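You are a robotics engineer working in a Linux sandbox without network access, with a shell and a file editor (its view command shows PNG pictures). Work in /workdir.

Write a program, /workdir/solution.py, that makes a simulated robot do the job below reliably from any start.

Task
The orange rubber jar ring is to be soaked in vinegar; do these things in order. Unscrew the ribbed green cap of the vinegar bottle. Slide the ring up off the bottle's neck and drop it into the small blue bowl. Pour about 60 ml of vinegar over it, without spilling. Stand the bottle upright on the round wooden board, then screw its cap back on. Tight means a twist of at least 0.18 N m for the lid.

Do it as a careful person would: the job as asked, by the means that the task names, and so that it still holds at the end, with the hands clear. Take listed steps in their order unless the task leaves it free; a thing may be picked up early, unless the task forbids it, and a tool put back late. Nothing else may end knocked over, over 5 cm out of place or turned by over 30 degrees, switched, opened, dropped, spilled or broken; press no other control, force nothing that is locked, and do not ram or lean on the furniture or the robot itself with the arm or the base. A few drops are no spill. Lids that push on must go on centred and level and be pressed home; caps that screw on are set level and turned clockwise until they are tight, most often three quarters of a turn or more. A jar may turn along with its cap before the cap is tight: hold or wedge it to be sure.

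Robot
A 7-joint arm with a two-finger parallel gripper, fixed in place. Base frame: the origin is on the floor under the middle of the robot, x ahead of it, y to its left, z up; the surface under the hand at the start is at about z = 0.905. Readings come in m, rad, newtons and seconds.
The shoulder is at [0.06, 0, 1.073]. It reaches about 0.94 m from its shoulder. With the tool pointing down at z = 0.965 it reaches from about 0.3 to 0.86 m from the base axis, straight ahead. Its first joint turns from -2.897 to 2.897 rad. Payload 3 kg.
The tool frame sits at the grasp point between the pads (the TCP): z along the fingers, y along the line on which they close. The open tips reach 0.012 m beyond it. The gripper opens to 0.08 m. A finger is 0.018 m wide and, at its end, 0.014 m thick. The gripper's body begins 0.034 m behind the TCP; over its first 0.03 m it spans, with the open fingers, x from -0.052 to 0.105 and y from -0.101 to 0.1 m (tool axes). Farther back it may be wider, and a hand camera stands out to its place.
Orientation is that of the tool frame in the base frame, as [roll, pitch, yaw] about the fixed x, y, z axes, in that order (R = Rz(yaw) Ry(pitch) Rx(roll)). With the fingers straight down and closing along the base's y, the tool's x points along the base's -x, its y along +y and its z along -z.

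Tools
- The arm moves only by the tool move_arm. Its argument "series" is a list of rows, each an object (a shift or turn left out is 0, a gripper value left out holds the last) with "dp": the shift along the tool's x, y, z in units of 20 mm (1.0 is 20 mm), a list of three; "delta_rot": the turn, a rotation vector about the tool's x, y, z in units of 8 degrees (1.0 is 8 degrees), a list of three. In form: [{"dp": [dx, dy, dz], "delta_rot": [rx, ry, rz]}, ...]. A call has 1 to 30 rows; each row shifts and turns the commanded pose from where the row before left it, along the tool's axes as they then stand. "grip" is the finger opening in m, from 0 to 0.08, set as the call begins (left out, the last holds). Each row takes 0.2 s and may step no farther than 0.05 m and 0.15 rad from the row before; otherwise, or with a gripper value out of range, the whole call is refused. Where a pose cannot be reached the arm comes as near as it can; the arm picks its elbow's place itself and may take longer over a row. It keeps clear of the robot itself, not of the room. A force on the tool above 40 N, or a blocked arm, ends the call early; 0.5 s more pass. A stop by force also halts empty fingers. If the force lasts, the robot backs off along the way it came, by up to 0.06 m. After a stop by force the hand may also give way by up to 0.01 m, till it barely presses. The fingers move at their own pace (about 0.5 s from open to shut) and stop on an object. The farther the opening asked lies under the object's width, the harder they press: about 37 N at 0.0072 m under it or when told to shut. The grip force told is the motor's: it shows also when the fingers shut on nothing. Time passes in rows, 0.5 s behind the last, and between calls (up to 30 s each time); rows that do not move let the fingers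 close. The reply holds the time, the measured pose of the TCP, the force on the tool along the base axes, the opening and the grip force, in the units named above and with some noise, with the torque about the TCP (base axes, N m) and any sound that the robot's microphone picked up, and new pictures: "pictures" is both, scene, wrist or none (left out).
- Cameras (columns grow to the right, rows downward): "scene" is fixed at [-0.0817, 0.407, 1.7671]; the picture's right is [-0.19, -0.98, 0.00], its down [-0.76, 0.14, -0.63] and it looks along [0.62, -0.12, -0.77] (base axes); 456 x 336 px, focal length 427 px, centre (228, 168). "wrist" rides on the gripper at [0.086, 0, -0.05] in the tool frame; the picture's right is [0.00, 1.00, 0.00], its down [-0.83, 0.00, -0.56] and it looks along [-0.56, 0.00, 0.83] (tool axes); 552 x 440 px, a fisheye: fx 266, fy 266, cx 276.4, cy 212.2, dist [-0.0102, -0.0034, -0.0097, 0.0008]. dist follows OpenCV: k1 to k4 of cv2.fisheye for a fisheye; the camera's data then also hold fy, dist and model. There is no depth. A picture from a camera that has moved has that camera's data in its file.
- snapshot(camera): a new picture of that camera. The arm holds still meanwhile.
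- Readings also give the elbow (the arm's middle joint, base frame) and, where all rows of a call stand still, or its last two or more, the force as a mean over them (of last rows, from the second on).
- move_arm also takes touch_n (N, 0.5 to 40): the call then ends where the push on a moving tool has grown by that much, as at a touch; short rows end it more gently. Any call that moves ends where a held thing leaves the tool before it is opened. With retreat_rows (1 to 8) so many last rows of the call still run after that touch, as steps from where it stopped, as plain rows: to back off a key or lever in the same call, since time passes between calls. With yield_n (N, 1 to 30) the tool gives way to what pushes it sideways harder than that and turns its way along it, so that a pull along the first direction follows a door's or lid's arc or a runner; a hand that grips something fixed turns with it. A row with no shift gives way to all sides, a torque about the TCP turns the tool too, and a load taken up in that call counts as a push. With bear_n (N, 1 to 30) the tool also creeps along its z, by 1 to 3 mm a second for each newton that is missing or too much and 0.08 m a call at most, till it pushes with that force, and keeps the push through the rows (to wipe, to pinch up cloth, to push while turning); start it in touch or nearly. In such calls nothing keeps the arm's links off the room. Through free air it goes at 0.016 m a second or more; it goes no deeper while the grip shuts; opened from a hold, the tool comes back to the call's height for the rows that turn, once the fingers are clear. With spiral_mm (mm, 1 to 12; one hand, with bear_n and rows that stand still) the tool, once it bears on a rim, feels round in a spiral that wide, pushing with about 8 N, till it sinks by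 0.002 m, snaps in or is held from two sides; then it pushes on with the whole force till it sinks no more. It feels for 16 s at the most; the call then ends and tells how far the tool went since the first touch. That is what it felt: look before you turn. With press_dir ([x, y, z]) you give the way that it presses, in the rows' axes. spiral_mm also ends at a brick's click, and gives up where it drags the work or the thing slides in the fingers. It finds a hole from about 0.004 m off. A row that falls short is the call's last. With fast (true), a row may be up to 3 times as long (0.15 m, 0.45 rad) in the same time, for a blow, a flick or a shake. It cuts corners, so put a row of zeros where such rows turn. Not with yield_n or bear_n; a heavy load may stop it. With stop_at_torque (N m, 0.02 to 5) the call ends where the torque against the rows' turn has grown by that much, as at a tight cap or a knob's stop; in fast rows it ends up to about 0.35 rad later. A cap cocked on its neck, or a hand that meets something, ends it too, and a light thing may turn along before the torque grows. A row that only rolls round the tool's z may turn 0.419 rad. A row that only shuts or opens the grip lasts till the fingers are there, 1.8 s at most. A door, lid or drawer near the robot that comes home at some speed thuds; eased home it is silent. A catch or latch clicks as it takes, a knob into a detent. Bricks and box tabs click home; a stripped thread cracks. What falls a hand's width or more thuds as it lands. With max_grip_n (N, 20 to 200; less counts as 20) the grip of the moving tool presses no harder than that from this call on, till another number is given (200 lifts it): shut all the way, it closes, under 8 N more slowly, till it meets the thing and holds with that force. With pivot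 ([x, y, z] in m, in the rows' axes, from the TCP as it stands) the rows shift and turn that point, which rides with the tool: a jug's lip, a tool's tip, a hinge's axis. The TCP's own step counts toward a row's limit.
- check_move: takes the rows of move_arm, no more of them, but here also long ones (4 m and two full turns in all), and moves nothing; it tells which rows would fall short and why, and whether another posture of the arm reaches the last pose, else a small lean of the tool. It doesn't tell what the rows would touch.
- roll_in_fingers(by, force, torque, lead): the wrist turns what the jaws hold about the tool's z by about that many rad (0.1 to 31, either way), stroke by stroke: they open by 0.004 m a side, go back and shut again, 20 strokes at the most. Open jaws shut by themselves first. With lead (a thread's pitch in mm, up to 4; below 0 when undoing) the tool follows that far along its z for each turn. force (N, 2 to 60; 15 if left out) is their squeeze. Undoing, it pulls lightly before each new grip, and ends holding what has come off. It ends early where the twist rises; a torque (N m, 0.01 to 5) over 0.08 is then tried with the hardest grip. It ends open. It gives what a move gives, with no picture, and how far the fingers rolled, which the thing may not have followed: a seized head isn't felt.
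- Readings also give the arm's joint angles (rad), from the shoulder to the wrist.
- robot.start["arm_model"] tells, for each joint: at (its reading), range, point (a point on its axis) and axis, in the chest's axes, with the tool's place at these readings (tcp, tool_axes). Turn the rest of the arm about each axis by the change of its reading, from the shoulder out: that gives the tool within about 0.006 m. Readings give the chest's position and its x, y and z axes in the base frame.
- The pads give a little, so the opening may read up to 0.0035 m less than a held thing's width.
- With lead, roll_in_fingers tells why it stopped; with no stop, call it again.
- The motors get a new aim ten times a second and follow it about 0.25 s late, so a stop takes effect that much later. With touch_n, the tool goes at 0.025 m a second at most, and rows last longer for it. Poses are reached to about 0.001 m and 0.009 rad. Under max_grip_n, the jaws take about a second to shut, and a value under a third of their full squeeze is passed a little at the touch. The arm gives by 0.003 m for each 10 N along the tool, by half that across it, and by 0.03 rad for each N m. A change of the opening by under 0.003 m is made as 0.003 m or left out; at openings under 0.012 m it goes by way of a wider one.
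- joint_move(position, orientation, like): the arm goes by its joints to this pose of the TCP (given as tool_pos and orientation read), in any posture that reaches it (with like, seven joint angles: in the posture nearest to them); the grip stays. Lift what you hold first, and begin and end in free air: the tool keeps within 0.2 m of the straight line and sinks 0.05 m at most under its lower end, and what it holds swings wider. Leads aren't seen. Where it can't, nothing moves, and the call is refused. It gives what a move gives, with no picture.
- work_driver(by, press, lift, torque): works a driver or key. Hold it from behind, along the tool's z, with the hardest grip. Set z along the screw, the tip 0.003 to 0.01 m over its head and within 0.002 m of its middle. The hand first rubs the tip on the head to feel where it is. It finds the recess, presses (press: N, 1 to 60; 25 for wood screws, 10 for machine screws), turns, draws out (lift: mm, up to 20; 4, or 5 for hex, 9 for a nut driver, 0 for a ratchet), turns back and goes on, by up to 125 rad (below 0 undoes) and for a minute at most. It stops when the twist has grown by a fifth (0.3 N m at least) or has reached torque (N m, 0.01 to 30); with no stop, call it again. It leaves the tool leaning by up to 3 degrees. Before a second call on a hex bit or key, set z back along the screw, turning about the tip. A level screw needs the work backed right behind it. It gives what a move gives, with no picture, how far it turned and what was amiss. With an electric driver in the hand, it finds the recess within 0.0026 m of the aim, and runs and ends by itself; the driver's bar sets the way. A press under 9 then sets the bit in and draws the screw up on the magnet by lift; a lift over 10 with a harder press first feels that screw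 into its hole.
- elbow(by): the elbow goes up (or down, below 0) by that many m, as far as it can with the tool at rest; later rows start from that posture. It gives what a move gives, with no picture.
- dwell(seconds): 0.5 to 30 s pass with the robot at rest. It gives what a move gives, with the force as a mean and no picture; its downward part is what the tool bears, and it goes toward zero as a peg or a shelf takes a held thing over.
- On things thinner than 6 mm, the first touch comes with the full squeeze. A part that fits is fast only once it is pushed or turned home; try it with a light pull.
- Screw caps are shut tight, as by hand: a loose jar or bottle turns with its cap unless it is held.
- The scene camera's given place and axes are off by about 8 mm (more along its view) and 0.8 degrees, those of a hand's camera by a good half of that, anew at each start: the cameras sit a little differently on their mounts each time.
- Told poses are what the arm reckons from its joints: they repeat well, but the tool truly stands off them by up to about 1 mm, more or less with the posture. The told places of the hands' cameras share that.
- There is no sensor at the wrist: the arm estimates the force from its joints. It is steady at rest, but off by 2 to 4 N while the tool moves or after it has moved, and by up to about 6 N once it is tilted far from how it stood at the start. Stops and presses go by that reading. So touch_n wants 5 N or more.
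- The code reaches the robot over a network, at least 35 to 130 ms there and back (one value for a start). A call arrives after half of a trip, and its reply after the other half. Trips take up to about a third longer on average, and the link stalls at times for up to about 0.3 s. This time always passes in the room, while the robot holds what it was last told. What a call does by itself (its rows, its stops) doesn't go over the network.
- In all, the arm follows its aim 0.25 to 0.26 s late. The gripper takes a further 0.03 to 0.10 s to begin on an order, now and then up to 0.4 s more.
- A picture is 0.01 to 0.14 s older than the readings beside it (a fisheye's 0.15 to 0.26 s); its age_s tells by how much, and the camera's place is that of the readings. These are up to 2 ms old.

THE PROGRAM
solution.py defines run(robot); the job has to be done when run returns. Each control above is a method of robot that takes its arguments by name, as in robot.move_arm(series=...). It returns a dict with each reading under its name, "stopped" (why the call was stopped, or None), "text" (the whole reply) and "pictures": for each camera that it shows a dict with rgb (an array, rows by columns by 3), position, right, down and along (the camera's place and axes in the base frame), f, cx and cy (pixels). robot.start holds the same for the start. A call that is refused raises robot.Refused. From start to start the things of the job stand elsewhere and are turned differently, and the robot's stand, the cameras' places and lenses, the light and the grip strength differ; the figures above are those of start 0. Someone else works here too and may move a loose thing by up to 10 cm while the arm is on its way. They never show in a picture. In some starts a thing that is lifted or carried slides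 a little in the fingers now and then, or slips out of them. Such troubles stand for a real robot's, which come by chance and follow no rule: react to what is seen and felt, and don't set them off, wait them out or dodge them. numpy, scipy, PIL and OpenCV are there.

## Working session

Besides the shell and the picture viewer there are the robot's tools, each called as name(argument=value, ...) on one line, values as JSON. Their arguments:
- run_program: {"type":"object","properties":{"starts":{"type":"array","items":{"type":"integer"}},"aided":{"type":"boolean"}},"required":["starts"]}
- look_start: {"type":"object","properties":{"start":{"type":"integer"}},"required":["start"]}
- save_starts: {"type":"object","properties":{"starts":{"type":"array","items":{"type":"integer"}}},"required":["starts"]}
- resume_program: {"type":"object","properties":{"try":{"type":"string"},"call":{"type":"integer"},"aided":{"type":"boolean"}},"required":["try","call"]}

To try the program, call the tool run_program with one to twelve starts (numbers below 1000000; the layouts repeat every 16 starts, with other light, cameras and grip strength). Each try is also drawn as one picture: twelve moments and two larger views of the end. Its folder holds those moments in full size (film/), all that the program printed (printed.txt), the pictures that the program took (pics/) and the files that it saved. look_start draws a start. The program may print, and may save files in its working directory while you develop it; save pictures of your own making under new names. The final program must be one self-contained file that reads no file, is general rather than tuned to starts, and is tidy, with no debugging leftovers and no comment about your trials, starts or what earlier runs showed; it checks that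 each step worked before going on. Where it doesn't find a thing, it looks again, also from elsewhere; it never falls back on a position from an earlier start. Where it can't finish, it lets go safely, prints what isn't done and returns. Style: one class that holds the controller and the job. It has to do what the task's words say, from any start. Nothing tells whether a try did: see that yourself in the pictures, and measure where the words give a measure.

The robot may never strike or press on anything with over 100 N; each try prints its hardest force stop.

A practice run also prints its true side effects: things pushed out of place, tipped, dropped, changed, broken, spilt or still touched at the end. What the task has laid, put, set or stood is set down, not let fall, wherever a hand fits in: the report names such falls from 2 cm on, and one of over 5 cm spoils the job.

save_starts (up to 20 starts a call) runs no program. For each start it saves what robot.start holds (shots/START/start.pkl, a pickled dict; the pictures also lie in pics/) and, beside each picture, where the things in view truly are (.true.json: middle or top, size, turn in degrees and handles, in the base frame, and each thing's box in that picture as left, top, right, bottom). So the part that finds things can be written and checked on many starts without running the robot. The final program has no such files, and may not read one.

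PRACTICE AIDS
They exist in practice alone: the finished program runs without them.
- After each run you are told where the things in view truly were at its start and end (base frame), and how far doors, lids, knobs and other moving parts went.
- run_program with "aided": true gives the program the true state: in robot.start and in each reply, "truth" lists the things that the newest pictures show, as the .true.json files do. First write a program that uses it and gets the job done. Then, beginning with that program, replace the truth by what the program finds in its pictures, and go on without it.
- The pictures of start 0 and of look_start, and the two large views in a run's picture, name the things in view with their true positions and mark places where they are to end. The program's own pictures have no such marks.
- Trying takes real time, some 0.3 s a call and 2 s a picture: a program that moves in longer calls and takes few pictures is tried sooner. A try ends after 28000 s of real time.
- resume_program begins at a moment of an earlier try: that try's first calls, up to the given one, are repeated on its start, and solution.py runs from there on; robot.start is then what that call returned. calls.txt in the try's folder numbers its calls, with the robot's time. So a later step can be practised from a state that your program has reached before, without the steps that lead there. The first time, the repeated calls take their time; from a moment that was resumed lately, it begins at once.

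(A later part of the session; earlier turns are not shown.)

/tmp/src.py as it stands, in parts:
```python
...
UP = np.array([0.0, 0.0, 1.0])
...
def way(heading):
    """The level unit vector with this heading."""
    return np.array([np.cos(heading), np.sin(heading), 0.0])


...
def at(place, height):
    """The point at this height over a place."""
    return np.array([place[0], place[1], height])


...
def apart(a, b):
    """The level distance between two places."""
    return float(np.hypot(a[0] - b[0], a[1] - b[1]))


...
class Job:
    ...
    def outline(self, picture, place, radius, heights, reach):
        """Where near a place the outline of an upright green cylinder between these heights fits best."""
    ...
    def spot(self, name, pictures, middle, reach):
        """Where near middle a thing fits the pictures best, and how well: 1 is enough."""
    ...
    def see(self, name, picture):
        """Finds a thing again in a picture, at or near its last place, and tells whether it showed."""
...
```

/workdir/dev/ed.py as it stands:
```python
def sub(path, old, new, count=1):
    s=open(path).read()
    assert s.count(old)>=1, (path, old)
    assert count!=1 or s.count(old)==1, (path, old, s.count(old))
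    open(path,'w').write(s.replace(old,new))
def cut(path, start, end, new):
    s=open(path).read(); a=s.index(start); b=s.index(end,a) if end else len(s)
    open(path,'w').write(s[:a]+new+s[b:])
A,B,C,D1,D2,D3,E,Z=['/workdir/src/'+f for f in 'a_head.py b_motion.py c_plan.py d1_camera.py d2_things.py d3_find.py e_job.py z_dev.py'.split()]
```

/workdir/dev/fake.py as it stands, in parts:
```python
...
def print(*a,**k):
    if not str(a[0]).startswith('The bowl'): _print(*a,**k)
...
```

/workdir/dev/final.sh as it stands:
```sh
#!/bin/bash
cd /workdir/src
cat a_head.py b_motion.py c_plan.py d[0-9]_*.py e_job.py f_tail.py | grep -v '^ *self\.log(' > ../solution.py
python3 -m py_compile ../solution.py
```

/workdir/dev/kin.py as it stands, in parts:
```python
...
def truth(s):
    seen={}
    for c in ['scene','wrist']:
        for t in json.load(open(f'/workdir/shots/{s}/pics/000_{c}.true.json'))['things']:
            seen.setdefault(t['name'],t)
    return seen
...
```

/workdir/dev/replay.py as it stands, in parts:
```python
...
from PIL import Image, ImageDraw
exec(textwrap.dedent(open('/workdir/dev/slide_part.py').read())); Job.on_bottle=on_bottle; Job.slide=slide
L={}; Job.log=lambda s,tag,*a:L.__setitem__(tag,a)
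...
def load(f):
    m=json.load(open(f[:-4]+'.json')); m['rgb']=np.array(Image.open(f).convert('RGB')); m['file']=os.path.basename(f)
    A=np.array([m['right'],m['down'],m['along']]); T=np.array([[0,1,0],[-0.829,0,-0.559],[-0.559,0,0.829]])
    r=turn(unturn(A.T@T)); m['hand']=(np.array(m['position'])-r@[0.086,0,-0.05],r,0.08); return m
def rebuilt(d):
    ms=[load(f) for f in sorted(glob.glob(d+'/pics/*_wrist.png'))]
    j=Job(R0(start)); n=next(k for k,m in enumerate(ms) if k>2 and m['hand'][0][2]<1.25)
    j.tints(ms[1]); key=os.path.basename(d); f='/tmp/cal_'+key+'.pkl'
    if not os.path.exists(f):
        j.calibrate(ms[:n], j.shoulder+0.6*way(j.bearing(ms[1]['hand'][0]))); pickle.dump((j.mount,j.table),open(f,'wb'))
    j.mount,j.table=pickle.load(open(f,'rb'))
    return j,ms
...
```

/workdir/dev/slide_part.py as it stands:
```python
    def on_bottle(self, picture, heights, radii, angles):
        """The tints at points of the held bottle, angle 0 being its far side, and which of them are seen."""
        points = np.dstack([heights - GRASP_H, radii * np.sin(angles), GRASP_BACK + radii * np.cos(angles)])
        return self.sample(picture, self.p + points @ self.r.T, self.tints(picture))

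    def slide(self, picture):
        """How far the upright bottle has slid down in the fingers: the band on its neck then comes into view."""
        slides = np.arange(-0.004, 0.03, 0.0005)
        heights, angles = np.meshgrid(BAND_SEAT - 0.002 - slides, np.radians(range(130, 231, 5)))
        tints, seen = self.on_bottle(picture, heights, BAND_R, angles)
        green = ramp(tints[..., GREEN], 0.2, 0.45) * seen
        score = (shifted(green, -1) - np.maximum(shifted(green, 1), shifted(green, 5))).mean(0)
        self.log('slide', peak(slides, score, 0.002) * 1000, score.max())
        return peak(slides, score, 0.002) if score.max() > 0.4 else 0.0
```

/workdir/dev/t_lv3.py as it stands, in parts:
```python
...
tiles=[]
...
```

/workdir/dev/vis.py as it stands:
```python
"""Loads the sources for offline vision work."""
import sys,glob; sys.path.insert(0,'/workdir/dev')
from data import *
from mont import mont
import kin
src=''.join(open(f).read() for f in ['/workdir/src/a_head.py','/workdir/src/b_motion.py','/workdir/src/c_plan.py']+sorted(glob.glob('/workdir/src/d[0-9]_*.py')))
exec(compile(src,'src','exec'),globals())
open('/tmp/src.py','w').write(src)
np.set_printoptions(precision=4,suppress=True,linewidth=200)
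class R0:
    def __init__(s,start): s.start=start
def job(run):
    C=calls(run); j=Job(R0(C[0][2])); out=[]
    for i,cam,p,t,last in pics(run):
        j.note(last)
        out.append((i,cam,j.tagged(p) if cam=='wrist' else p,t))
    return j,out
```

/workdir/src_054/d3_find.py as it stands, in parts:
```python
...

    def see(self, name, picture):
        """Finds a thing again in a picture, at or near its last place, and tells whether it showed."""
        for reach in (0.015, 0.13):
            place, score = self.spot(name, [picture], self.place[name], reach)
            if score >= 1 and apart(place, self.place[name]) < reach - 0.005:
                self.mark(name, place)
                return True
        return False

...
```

```bash
cd /workdir/dev; cat > /tmp/e.py <<'E'
import sys; sys.path.insert(0,'/workdir/dev')
from ed import *
import glob
f=[p for p in glob.glob('/workdir/src/*.py') if 'def see(self' in open(p).read()][0]
sub(f,'''        """Finds a thing again in a picture, at or near its last place, and tells whether it showed."""
        for reach in (0.015, 0.13):
            place, score = self.spot(name, [picture], self.place[name], reach)
''','''        """Finds a thing again in a picture, at or near its last place, and tells whether it showed.

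        Heights are known to a few millimetres only, which in a close view changes the size of its outline.
        """
        for reach, rise in itertools.product((0.015, 0.13), (0.0, -0.003, 0.003)):
            place, score = self.spot(name, [picture], self.place[name] + rise * UP, reach)
''')
E
python3 /tmp/e.py; cat > t_see.py <<'E'
from replay import *
from multiprocessing import Pool
rng=np.random.default_rng(0)
def one(d):
    """Starts each look from a place 2 to 10 cm off, as after a move, and tells where it ends."""
    cv2.setNumThreads(1)
    name=os.path.basename(d); s=int(name.split('start')[1]); t=kin.truth(s%16)
    j,ms=rebuilt(d); bowl=at(t['small bowl']['centre'],j.table); bottle=at(t['condiment bottle']['centre'],j.table); out=[]
    close=[m for m in ms if apart(m['hand'][0],bowl)<0.04 and abs(m['hand'][1][2,2]+0.707)<0.02 and m['hand'][0][2]<1.07][:1]
    side=[m for m in ms if apart(m['hand'][0],bottle)<0.04 and m['hand'][1][2,0]>0.99 and 1.09<m['hand'][0][2]<1.23][:3]
    for thing,true,pics,w in (('bowl',bowl,close,0.004),('bottle',bottle,side,0.08)):
        j.marks=('band',); errs=[]
        for m in pics:
            m['hand']=(*m['hand'][:2],w)
            for off in (0,0.025,0.04,0.08):
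                j.place={thing:true+off*way(rng.uniform(0,6.3))}; ok=j.see(thing,m)
                errs.append(round(1000*apart(j.place[thing],true)) if ok else None)
        out.append(f'{thing} {errs}')
    return name+' '+' '.join(out)
ds=[d for pre in sys.argv[1:] for d in sorted(glob.glob(f'/workdir/runs/{pre}*'))]
with Pool(2) as p:
    for line in p.imap(one,ds): print(line,flush=True)
E
OMP_NUM_THREADS=1 timeout 570 python3 t_see.py 056 053_start412 053_start419 052_start407 054_start43 | cut -c5-
```

```text
start428 bowl [1, 1, 1, 1] bottle [3, 3, 3, 3, 3, 3, 3, 3, 3, 3, 3, 3]
start431 bowl [2, 2, 2, 1] bottle [4, 4, 4, 4, 4, 3, 3, 3, 3, 3, 3, 3]
start432 bowl [1, 1, 1, 1] bottle [1, 1, 1, 1, 1, 1, 1, 1, 1, 1, 1, 1]
start433 bowl [1, 1, 1, 1] bottle [1, 1, 1, 1, 1, 1, 1, 1, 2, 2, 2, 2]
start437 bowl [1, 1, 1, 1] bottle [15, 14, 14, 15, 15, 15, 15, 15, 15, 15, 15, 15]
start451 bowl [1, 1, 1, 1] bottle [3, 3, 3, 3, 3, 3, 3, 3, 3, 3, 3, 3]
start458 bowl [2, 2, 2, 2] bottle [4, 4, 4, 4, 4, 4, 4, 4, 4, 4, 4, 4]
start463 bowl [0, 0, 0, 1] bottle [1, 1, 1, 1, 1, 1, 1, 1, 1, 1, 1, 1]
start465 bowl [1, 1, 1, 1] bottle [2, 2, 2, 2, 1, 2, 2, 2, 2, 2, 2, 2]
start471 bowl [2, 3, 3, 3] bottle [1, 1, 1, 1, 1, 1, 1, 1, 1, 2, 1, 1]
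start412 bowl [2, 2, 2, 2] bottle [1, 1, 1, 1, 1, 1, 1, 1, 1, 2, 1, 1]
start419 bowl [1, 1, 1, 1] bottle [1, 1, 1, 1, 1, 1, 1, 1, 0, 1, 0, 0]
start407 bowl [1, 1, 1, 1] bottle [2, 2, 2, 2, 2, 2, 2, 2, 3, 3, 3, 3]
start430 bowl [0, 1, 0, 0] bottle [1, 1, 1, 1, 0, 0, 1, 1, 1, 1, 1, 1]
start434 bowl [1, 1, 1, 1] bottle [3, 3, 3, 3, 3, 3, 3, 3, 3, 3, 3, 3]
start435 bowl [2, 2, 2, 2] bottle [3, 3, 3, 3, 3, 3, 3, 3, 3, 3, 3, 3]
start436 bowl [1, 1, 1, 1] bottle [2, 2, 2, 2, 3, 3, 3, 3, 3, 3, 3, 3]
start438 bowl [1, 0, 0, 0] bottle [2, 2, 2, 2, 1, 1, 2, 2, 1, 1, 1, 1]
start439 bowl [0, 0, 0, 0] bottle [1, 1, 1, 1, 1, 1, 1, 1, 1, 1, 1, 1]
```

View /tmp/pools.png

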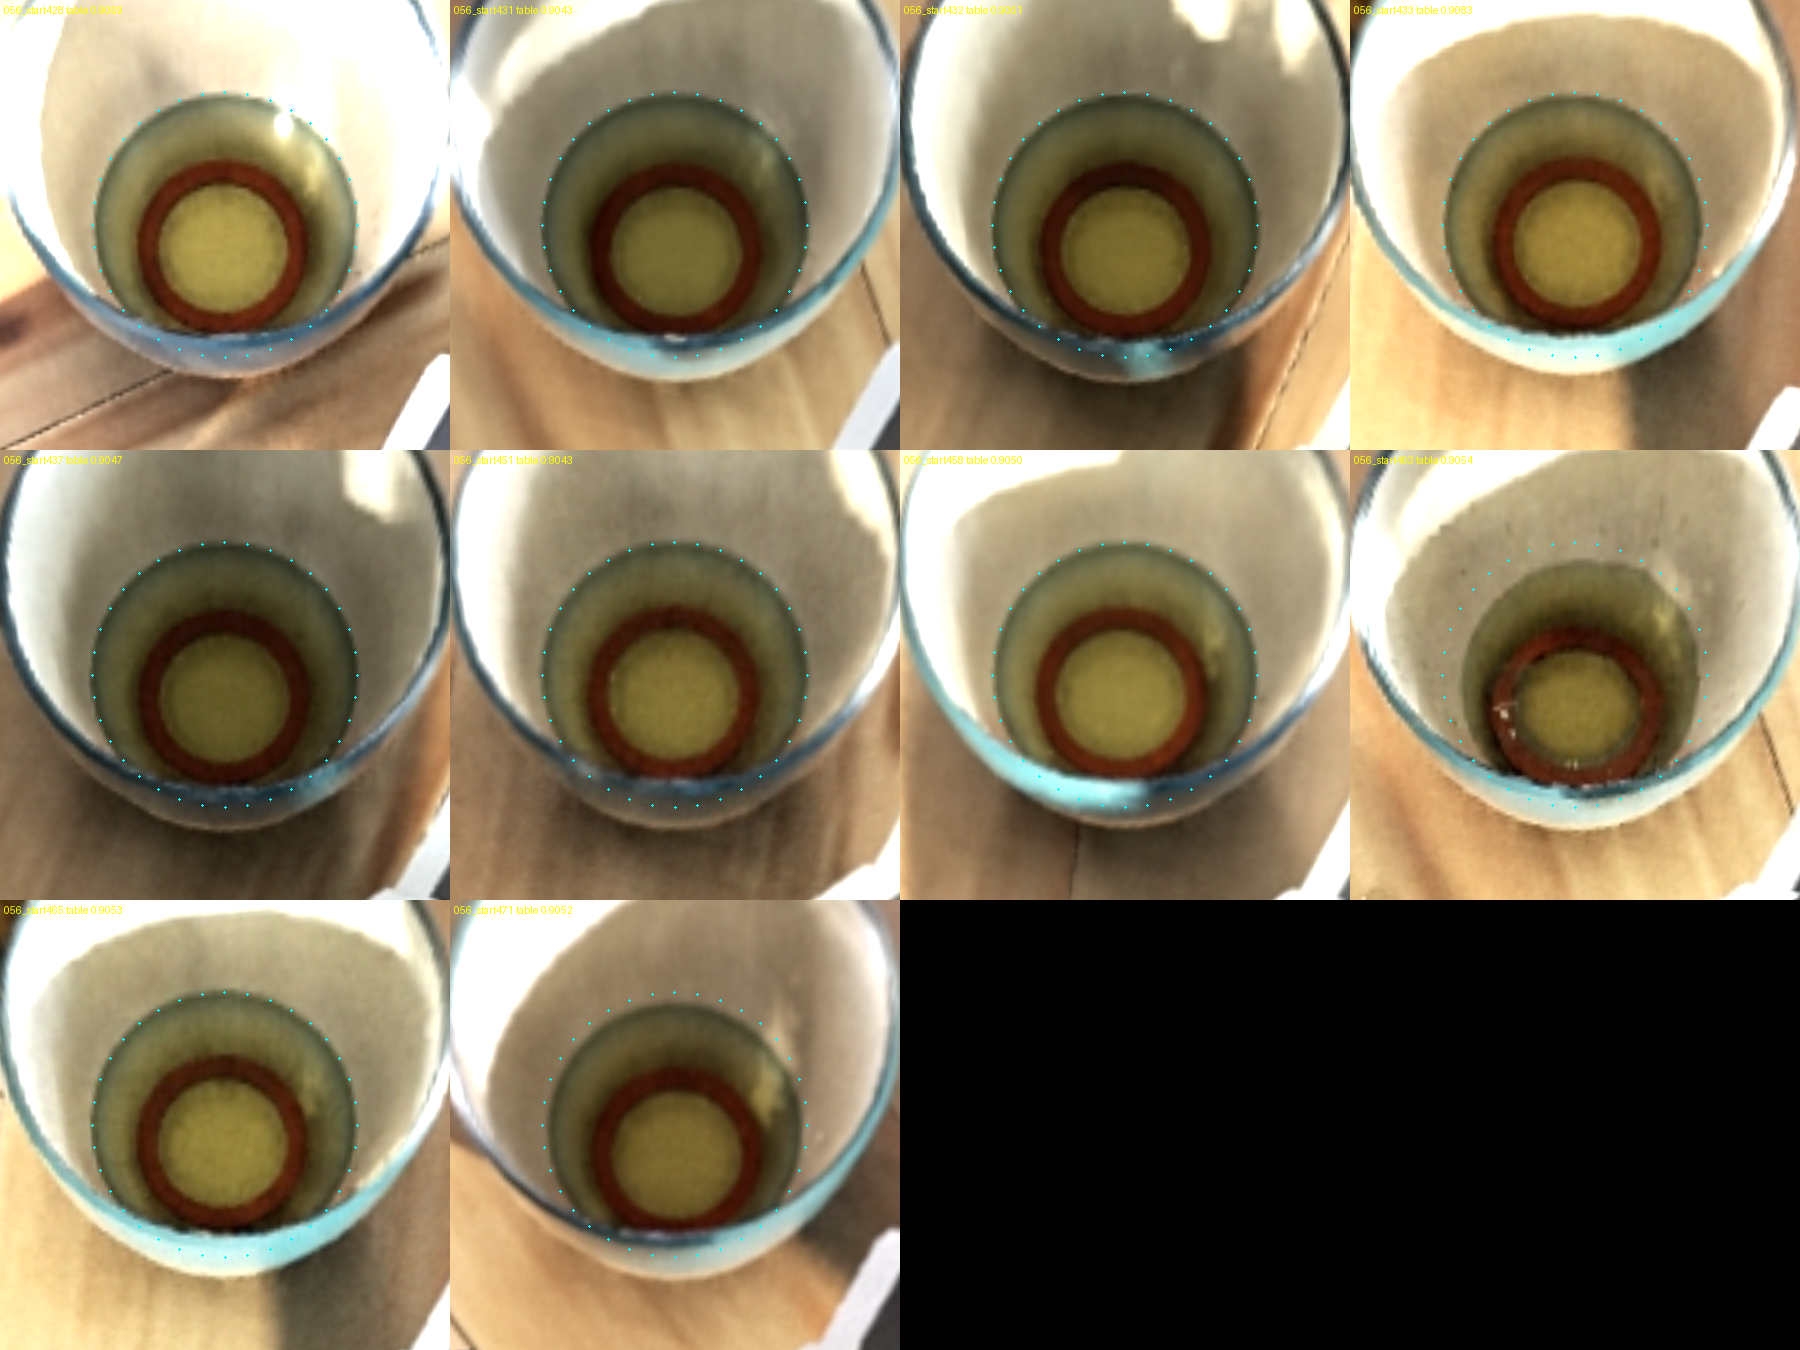

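```bash
cd /workdir; bash dev/final.sh; diff old/final_054.py solution.py; md5sum solution.py; cp solution.py old/final_057.py
```

```text
705,707c705,710
<         """Finds a thing again in a picture, at or near its last place, and tells whether it showed."""
<         for reach in (0.015, 0.13):
<             place, score = self.spot(name, [picture], self.place[name], reach)
---
>         """Finds a thing again in a picture, at or near its last place, and tells whether it showed.
> 
>         Heights are known to a few millimetres only, which in a close view changes the size of its outline.
>         """
>         for reach, rise in itertools.product((0.015, 0.13), (0.0, -0.003, 0.003)):
>             place, score = self.spot(name, [picture], self.place[name] + rise * UP, reach)
e380ee485975ec9c7ba96aa6c49e8aa7  solution.py
```

run_program(starts=[433,480,482,483,484,485,486,487,489,491,492,494])

```text
start 433: the program ran to its end; ended at 407 s after 271 calls; force stops 0; side effects: none; picture: runs/057_start433/film.png
truly, at the start (base frame, m): condiment bottle middle [0.547, 0.392, 1.021], turned 179.0 degrees; rubber jar seal middle [0.547, 0.392, 1.077], turned 179.0 degrees; small bowl middle [0.264, 0.406, 0.938], turned -17.0 degrees; round cheese board middle [0.586, 0.095, 0.912], turned 130.0 degrees; lid middle [0.547, 0.392, 1.132], turned 179.0 degrees
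truly, at the end (base frame, m): condiment bottle middle [0.584, 0.093, 1.035], turned 79.0 degrees; small bowl middle [0.265, 0.406, 0.938], turned -17.0 degrees; round cheese board middle [0.586, 0.096, 0.912], turned 129.0 degrees; lid middle [0.584, 0.093, 1.146], turned -91.0 degrees
The bowl holds about 59 ml.
The job is done.

start 480: the program ran to its end; ended at 361 s after 246 calls; force stops 0; side effects: none; picture: runs/057_start480/film.png
truly, at the start (base frame, m): condiment bottle middle [0.482, 0.576, 1.021], turned -107.0 degrees; rubber jar seal middle [0.482, 0.576, 1.077], turned -107.0 degrees; small bowl middle [0.363, 0.515, 0.938], turned -133.0 degrees; round cheese board middle [0.537, 0.178, 0.912], turned 72.0 degrees
truly, at the end (base frame, m): condiment bottle middle [0.538, 0.178, 1.035], turned 97.0 degrees; small bowl middle [0.364, 0.515, 0.938], turned -133.0 degrees; round cheese board middle [0.538, 0.179, 0.912], turned 71.0 degrees; lid middle [0.538, 0.178, 1.146], turned 61.0 degrees
The bowl holds about 55 ml.
The job is done.

start 482: the program ran to its end; ended at 390 s after 264 calls; force stops 0; side effects: none; picture: runs/057_start482/film.png
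truly, at the start (base frame, m): condiment bottle middle [0.493, 0.317, 1.021], turned 171.0 degrees; rubber jar seal middle [0.493, 0.317, 1.077], turned 171.0 degrees; small bowl middle [0.357, 0.422, 0.938], turned 109.0 degrees; round cheese board middle [0.721, 0.356, 0.912], turned 54.0 degrees; lid middle [0.493, 0.317, 1.132], turned 171.0 degrees
truly, at the end (base frame, m): condiment bottle middle [0.719, 0.353, 1.035], turned 22.0 degrees; small bowl middle [0.357, 0.422, 0.938], turned 109.0 degrees; round cheese board middle [0.722, 0.356, 0.912], turned 53.0 degrees; lid middle [0.719, 0.353, 1.146], turned -95.0 degrees
The bowl holds about 54 ml.
The job is done.

start 483: the program ran to its end; ended at 498 s after 371 calls; force stops 0; side effects: none; picture: runs/057_start483/film.png
truly, at the start (base frame, m): condiment bottle middle [0.547, 0.622, 1.021], turned 172.0 degrees; rubber jar seal middle [0.547, 0.622, 1.077], turned 172.0 degrees; small bowl middle [0.397, 0.52, 0.938], turned -109.0 degrees; round cheese board middle [0.751, 0.421, 0.912], turned 7.0 degrees
truly, at the end (base frame, m): condiment bottle middle [0.754, 0.418, 1.035], turned 5.0 degrees; small bowl middle [0.397, 0.52, 0.938], turned -109.0 degrees; round cheese board middle [0.751, 0.422, 0.912], turned 6.0 degrees; lid middle [0.754, 0.418, 1.146], turned 113.0 degrees
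The bowl holds about 61 ml.
The job is done.

start 484: the program ran to its end; ended at 390 s after 275 calls; force stops 0; side effects: none; picture: runs/057_start484/film.png
truly, at the start (base frame, m): condiment bottle middle [0.537, 0.457, 1.021], turned 174.0 degrees; rubber jar seal middle [0.537, 0.457, 1.077], turned 174.0 degrees; small bowl middle [0.276, 0.497, 0.938], turned -102.0 degrees; round cheese board middle [0.672, 0.375, 0.912], turned 46.0 degrees; lid middle [0.537, 0.457, 1.132], turned 174.0 degrees
truly, at the end (base frame, m): condiment bottle middle [0.671, 0.374, 1.035], turned 24.0 degrees; small bowl middle [0.276, 0.497, 0.938], turned -102.0 degrees; round cheese board middle [0.672, 0.375, 0.912], turned 45.0 degrees; lid middle [0.671, 0.374, 1.146], turned -11.0 degrees
The bowl holds about 58 ml.
The job is done.

start 485: the program ran to its end; ended at 417 s after 270 calls; force stops 0; side effects: none; picture: runs/057_start485/film.png
truly, at the start (base frame, m): condiment bottle middle [0.75, 0.145, 1.021], turned 95.0 degrees; rubber jar seal middle [0.75, 0.145, 1.077], turned 95.0 degrees; small bowl middle [0.556, 0.128, 0.938], turned 55.0 degrees; round cheese board middle [0.579, -0.181, 0.912], turned -70.0 degrees; lid middle [0.75, 0.145, 1.132], turned 95.0 degrees
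truly, at the end (base frame, m): condiment bottle middle [0.578, -0.184, 1.035], turned -47.0 degrees; small bowl middle [0.556, 0.128, 0.938], turned 55.0 degrees; round cheese board middle [0.58, -0.181, 0.912], turned -71.0 degrees; lid middle [0.578, -0.184, 1.146], turned -158.0 degrees
The bowl holds about 63 ml.
The job is done.

start 486: the program ran to its end; ended at 493 s after 367 calls; force stops 0; side effects: none; picture: runs/057_start486/film.png
truly, at the start (base frame, m): condiment bottle middle [0.491, 0.613, 1.021], turned 8.0 degrees; rubber jar seal middle [0.491, 0.613, 1.077], turned 8.0 degrees; small bowl middle [0.473, 0.408, 0.938], turned 11.0 degrees; round cheese board middle [0.77, 0.36, 0.912], turned -23.0 degrees
truly, at the end (base frame, m): condiment bottle middle [0.769, 0.361, 1.035], turned 179.0 degrees; small bowl middle [0.473, 0.408, 0.938], turned 11.0 degrees; round cheese board middle [0.77, 0.36, 0.912], turned -24.0 degrees; lid middle [0.769, 0.361, 1.146], turned -158.0 degrees
The bowl holds about 59 ml.
The job is done.

start 487: the program ran to its end; ended at 396 s after 272 calls; force stops 0; side effects: none; picture: runs/057_start487/film.png
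truly, at the start (base frame, m): condiment bottle middle [0.622, 0.069, 1.021], turned 131.0 degrees; rubber jar seal middle [0.622, 0.069, 1.077], turned 131.0 degrees; small bowl middle [0.699, 0.221, 0.938], turned 53.0 degrees; round cheese board middle [0.733, -0.294, 0.912], turned -7.0 degrees; lid middle [0.622, 0.069, 1.132], turned 131.0 degrees
truly, at the end (base frame, m): condiment bottle middle [0.733, -0.287, 1.035], turned -40.0 degrees; small bowl middle [0.699, 0.221, 0.938], turned 53.0 degrees; round cheese board middle [0.733, -0.294, 0.912], turned -8.0 degrees; lid middle [0.733, -0.287, 1.146], turned 21.0 degrees
The bowl holds about 68 ml.
The job is done.

start 489: the program ran to its end; ended at 381 s after 260 calls; force stops 0; side effects: none; picture: runs/057_start489/film.png
truly, at the start (base frame, m): condiment bottle middle [0.355, 0.379, 1.021], turned -164.0 degrees; rubber jar seal middle [0.355, 0.379, 1.077], turned -164.0 degrees; small bowl middle [0.437, 0.578, 0.938], turned 111.0 degrees; round cheese board middle [0.65, 0.391, 0.912], turned 104.0 degrees; lid middle [0.355, 0.379, 1.132], turned -164.0 degrees
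truly, at the end (base frame, m): condiment bottle middle [0.659, 0.389, 1.035], turned -12.0 degrees; small bowl middle [0.437, 0.578, 0.938], turned 111.0 degrees; round cheese board middle [0.651, 0.391, 0.912], turned 103.0 degrees; lid middle [0.659, 0.389, 1.146], turned -131.0 degrees
The bowl holds about 56 ml.
The job is done.

start 491: the program ran to its end; ended at 421 s after 294 calls; force stops 0; side effects: none; picture: runs/057_start491/film.png
truly, at the start (base frame, m): condiment bottle middle [0.459, 0.248, 1.021], turned 18.0 degrees; rubber jar seal middle [0.459, 0.248, 1.077], turned 18.0 degrees; small bowl middle [0.509, 0.42, 0.938], turned 82.0 degrees; round cheese board middle [0.671, 0.247, 0.912], turned 41.0 degrees; lid middle [0.459, 0.248, 1.132], turned 18.0 degrees
truly, at the end (base frame, m): condiment bottle middle [0.636, 0.212, 1.035], turned -154.0 degrees; small bowl middle [0.509, 0.42, 0.938], turned 82.0 degrees; round cheese board middle [0.671, 0.247, 0.912], turned 40.0 degrees; lid middle [0.636, 0.212, 1.146], turned -100.0 degrees; lilac bunch middle [1.083, 0.158, 1.231], turned -135.0 degrees
The bowl holds about 54 ml.
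Trouble: the bottle is not well on the board.
Trouble: the bottle is not well on the board.
Trouble: the arm was stopped: out of reach.
Trouble: the arm was stopped: out of reach.
Trouble: the arm was stopped: out of reach.
Trouble: the arm was stopped: out of reach.
Trouble: the arm was stopped: out of reach.
Trouble: the arm was stopped: out of reach.
Trouble: the arm was stopped: out of reach.
Trouble: the arm was stopped: out of reach.
Not done: leave the capped bottle standing on the board.

start 492: the program ran to its end; ended at 567 s after 340 calls; force stops 0; side effects: none; picture: runs/057_start492/film.png
truly, at the start (base frame, m): condiment bottle middle [0.291, 0.408, 1.021], turned 116.0 degrees; rubber jar seal middle [0.291, 0.408, 1.077], turned 116.0 degrees; small bowl middle [0.426, 0.654, 0.938], turned 95.0 degrees; round cheese board middle [0.462, 0.309, 0.912], turned 168.0 degrees; lid middle [0.291, 0.408, 1.132], turned 116.0 degrees
truly, at the end (base frame, m): condiment bottle middle [0.291, 0.409, 1.021], turned 131.0 degrees; rubber jar seal middle [0.293, 0.408, 1.08], turned 130.0 degrees; small bowl middle [0.426, 0.654, 0.938], turned 95.0 degrees; round cheese board middle [0.462, 0.309, 0.912], turned 168.0 degrees
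Trouble: the fingers missed the ring.
Trouble: the fingers missed the ring.
Trouble: the fingers missed the ring.
Trouble: the ring is not to be seen.
Trouble: the ring is not to be seen.
Trouble: the ring is not to be seen.
Trouble: the ring is not to be seen.
Trouble: the ring is not to be seen.
Not done: slide the ring off the neck and drop it into the bowl; pour 60 ml of vinegar over the ring; stand the bottle on the board; screw the cap back on; leave the capped bottle standing on the board.

start 494: the program ran to its end; ended at 446 s after 298 calls; force stops 0; side effects: spilled 34 ml or g; something was spilt; picture: runs/057_start494/film.png
truly, at the start (base frame, m): condiment bottle middle [0.514, 0.368, 1.021], turned 21.0 degrees; rubber jar seal middle [0.514, 0.368, 1.077], turned 21.0 degrees; small bowl middle [0.503, 0.643, 0.938], turned 53.0 degrees; round cheese board middle [0.679, 0.286, 0.912], turned 29.0 degrees; lid middle [0.514, 0.368, 1.132], turned 21.0 degrees
truly, at the end (base frame, m): condiment bottle middle [0.678, 0.288, 1.035], turned -60.0 degrees; small bowl middle [0.503, 0.643, 0.938], turned 53.0 degrees; round cheese board middle [0.679, 0.286, 0.912], turned 28.0 degrees; lid middle [0.678, 0.288, 1.146], turned 133.0 degrees
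Trouble: the bottle left the fingers.
Trouble: the bottle left the fingers.
The bowl holds about 60 ml.
The job is done.
```

View /workdir/runs/057_start491/film.png

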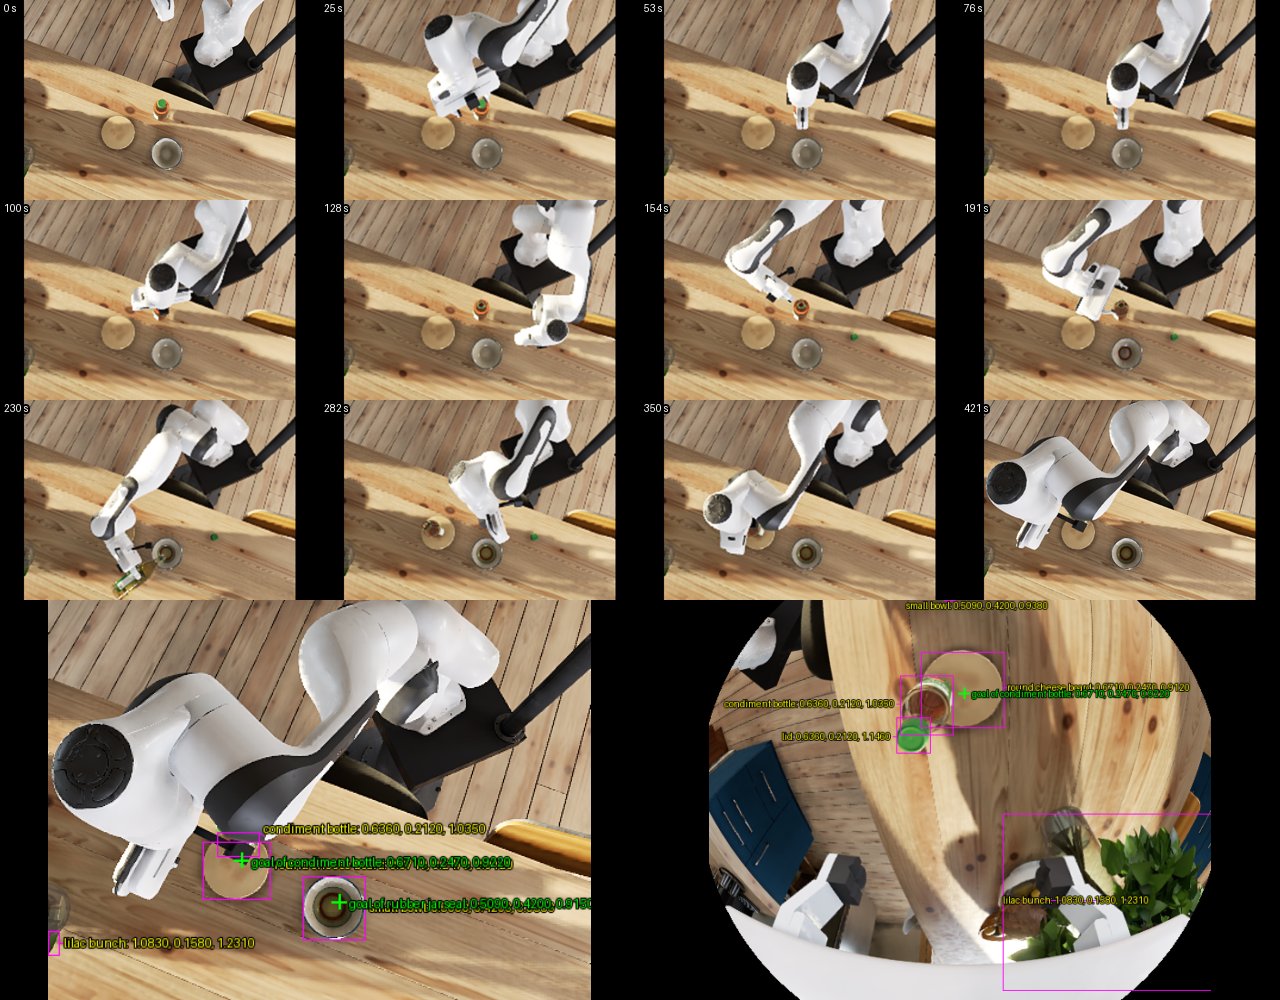

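View /workdir/runs/057_start494/film.png

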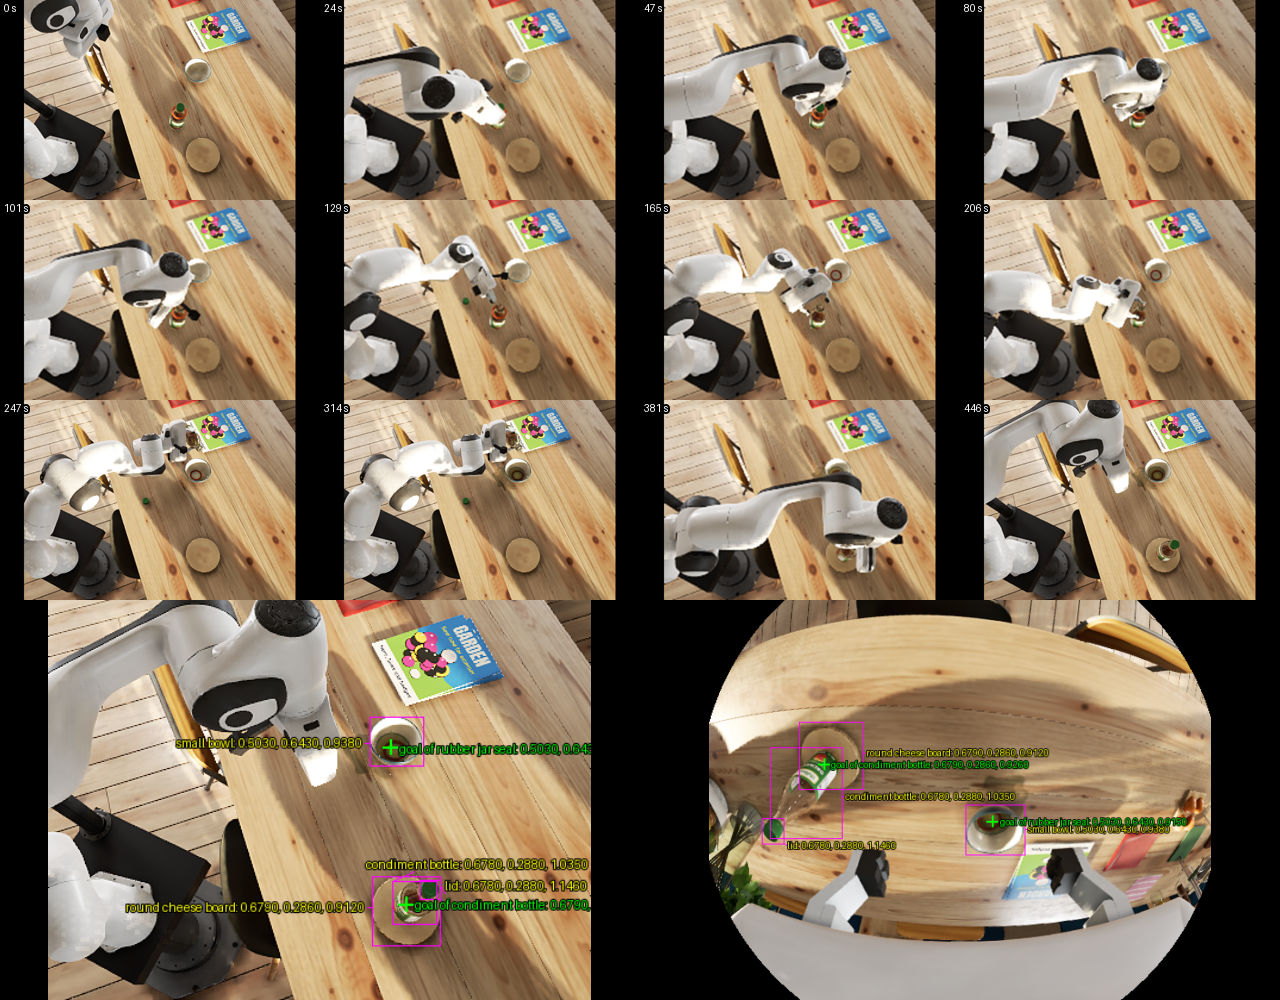

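```bash
cd /workdir/dev; cat > t_list.py <<'E'
from replay import *
d='/workdir/runs/'+sys.argv[1]; lo,hi=int(sys.argv[2]),int(sys.argv[3])
for f in sorted(glob.glob(d+'/pics/*.png')):
    k=int(os.path.basename(f)[:3])
    if not lo<=k<=hi: continue
    if 'scene' in f: print(k,'scene',end=' | '); continue
    m=load(f); p,r,_=m['hand']; print(k,p.round(3),'tilt %.0f up %.2f hd %.0f'%(np.degrees(np.arccos(-r[2,2])),r[2,0],np.degrees(np.arctan2(r[1,2],r[0,2]))),end=' | ')
print()
E
python3 t_list.py 057_start491 180 400; echo; python3 t_list.py 057_start492 95 230; echo; python3 t_list.py 057_start494 135 290
```

```text
180 [0.662 0.342 1.106] tilt 90 up 1.00 hd 103 | 183 scene | 190 [0.663 0.342 1.105] tilt 90 up 0.86 hd 103 | 192 [0.663 0.342 1.105] tilt 90 up 1.00 hd 103 | 195 [0.762 0.101 1.105] tilt 90 up 0.87 hd 72 | 197 scene | 204 [0.654 0.189 1.214] tilt 90 up 1.00 hd 72 | 209 [0.281 0.445 0.981] tilt 0 up -0.00 hd 155 | 211 [0.28  0.445 0.981] tilt 0 up -0.00 hd 107 | 213 [0.279 0.445 0.981] tilt 0 up -0.00 hd 57 | 223 [0.674 0.244 1.212] tilt 0 up 0.00 hd 100 | 225 [0.673 0.244 1.213] tilt 0 up -0.00 hd 38 | 227 [0.674 0.243 1.213] tilt 0 up -0.00 hd 131 | 255 [0.673 0.243 1.153] tilt 0 up -0.00 hd -108 | 257 [0.673 0.243 1.153] tilt 0 up -0.00 hd 93 | 260 [0.673 0.243 1.153] tilt 0 up -0.00 hd -176 | 283 [0.672 0.242 1.212] tilt 0 up -0.00 hd -92 | 290 [0.673 0.241 1.277] tilt 0 up -0.00 hd -94 | 

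99 [0.2   0.573 0.994] tilt 0 up -0.00 hd 151 | 104 [0.247 0.436 1.229] tilt 76 up -0.00 hd -30 | 107 [0.243 0.44  1.184] tilt 76 up -0.00 hd -29 | 124 [0.41  0.648 1.137] tilt 45 up 0.00 hd -0 | 127 [0.26  0.464 1.229] tilt 76 up 0.00 hd -59 | 131 [0.265 0.461 1.184] tilt 76 up 0.00 hd -59 | 147 [0.411 0.656 1.137] tilt 45 up -0.00 hd -0 | 152 [0.339 0.396 1.229] tilt 76 up -0.00 hd 151 | 155 [0.339 0.383 1.184] tilt 76 up -0.00 hd 150 | 172 [0.434 0.642 1.137] tilt 45 up -0.00 hd 120 | 176 [0.25  0.432 1.229] tilt 76 up -0.00 hd -30 | 179 [0.282 0.503 1.274] tilt 0 up 0.00 hd -94 | 181 [0.283 0.504 1.274] tilt 0 up -0.00 hd 24 | 183 [0.283 0.503 1.274] tilt 0 up -0.01 hd -28 | 184 scene | 186 [0.271 0.476 1.274] tilt 0 up -0.00 hd 106 | 188 [0.271 0.476 1.275] tilt 0 up -0.00 hd 30 | 191 [0.271 0.476 1.274] tilt 0 up -0.01 hd -19 | 192 scene | 194 [0.473 0.317 1.274] tilt 0 up -0.00 hd 73 | 196 [0.473 0.317 1.274] tilt 0 up -0.00 hd 27 | 199 [0.473 0.317 1.274] tilt 0 up -0.01 hd -33 | 200 scene | 202 [0.017 0.518 1.274] tilt 0 up 0.00 hd 67 | 204 [0.016 0.518 1.275] tilt 0 up -0.01 hd 60 | 206 [0.017 0.518 1.275] tilt 0 up -0.00 hd 27 | 208 scene | 216 [0.436 0.641 1.137] tilt 45 up -0.00 hd 120 | 221 [0.241 0.435 1.229] tilt 76 up 0.00 hd -29 | 223 [0.272 0.508 1.274] tilt 0 up -0.00 hd 107 | 225 [0.272 0.508 1.274] tilt 0 up -0.00 hd 35 | 227 [0.273 0.508 1.274] tilt 0 up -0.01 hd -19 | 228 scene | 230 [0.261 0.48  1.274] tilt 0 up -0.01 hd 118 | 

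135 [0.5   0.378 1.167] tilt 90 up 1.00 hd -31 | 139 [0.499 0.378 1.112] tilt 90 up 1.00 hd -31 | 146 [0.51  0.372 1.021] tilt 90 up 1.00 hd -31 | 158 [0.48  0.372 1.217] tilt 90 up 1.00 hd -1 | 161 [0.498 0.378 1.167] tilt 90 up 1.00 hd -0 | 165 [0.498 0.378 1.112] tilt 90 up 1.00 hd -0 | 170 [0.509 0.378 1.022] tilt 90 up 1.00 hd -0 | 182 [0.484 0.392 1.217] tilt 90 up 1.00 hd -30 | 186 [0.5   0.385 1.167] tilt 90 up 1.00 hd -30 | 189 [0.5   0.386 1.112] tilt 90 up 1.00 hd -30 | 196 [0.51  0.38  1.021] tilt 90 up 1.00 hd -30 | 201 [0.335 0.688 1.107] tilt 90 up 0.87 hd 36 | 206 scene | 213 [0.334 0.687 1.107] tilt 90 up 0.87 hd 36 | 215 [0.334 0.687 1.107] tilt 90 up 1.00 hd 35 | 218 scene | 225 [0.334 0.687 1.107] tilt 90 up 0.87 hd 36 | 227 [0.333 0.687 1.108] tilt 90 up 1.00 hd 36 | 230 scene | 237 [0.333 0.687 1.106] tilt 90 up 0.87 hd 36 | 239 [0.334 0.687 1.106] tilt 90 up 1.00 hd 36 | 242 scene | 248 [0.333 0.687 1.106] tilt 90 up 0.87 hd 36 | 251 [0.334 0.687 1.106] tilt 90 up 1.00 hd 35 | 255 [0.579 0.429 1.107] tilt 90 up 0.87 hd -5 | 257 scene | 264 [0.618 0.292 1.215] tilt 90 up 1.00 hd -5 | 267 [0.33  0.406 0.982] tilt 0 up -0.00 hd -141 | 270 [0.331 0.407 0.982] tilt 0 up -0.00 hd 169 | 272 [0.331 0.407 0.982] tilt 0 up -0.01 hd 113 | 279 [0.678 0.287 1.214] tilt 0 up -0.00 hd 50 | 281 [0.678 0.288 1.214] tilt 0 up -0.00 hd 41 | 284 [0.678 0.288 1.214] tilt 0 up 0.00 hd 46 | 
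```

```bash
cd /workdir/dev; cat > t_m.py <<'E'
import sys,glob,numpy as np,cv2
from PIL import Image
out=sys.argv[1]; tiles=[]
for spec in sys.argv[2:]:
    run,ks=spec.split(':')
    for k in ks.split(','):
        im=np.array(Image.open(glob.glob(f'/workdir/runs/{run}/pics/{int(k):03d}_*.png')[0]).convert('RGB').resize((496,396)))
        cv2.putText(im,run[-3:]+' '+k,(4,20),0,0.6,(255,255,0),2); tiles.append(im)
while len(tiles)%4: tiles.append(tiles[0]*0)
Image.fromarray(np.vstack([np.hstack(tiles[k:k+4]) for k in range(0,len(tiles),4)])).save(out)
E
python3 t_m.py /tmp/m.png 057_start494:196,201,206,213,215,218,225,251 057_start491:227,260,283,290; python3 t_m.py /tmp/n.png 057_start492:104,107,127,131,152,155,176,221; sed -n '262,285p' ../runs/057_start491/calls.txt | tr '\n' ';'
```

```text
262 392.0 s move_arm;263 392.8 s move_arm;264 393.9 s move_arm;265 395.0 s dwell;266 395.8 s move_arm;267 396.6 s move_arm;268 397.5 s move_arm;269 398.3 s move_arm;270 399.4 s dwell;271 400.2 s move_arm;272 401.0 s move_arm;273 401.8 s move_arm;274 402.6 s move_arm;275 403.7 s dwell;276 404.7 s move_arm;277 405.5 s move_arm;278 406.3 s move_arm;279 407.1 s move_arm;280 408.2 s dwell;281 409.3 s move_arm;282 410.1 s move_arm;283 410.9 s move_arm;284 411.7 s move_arm;285 412.8 s dwell;
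```

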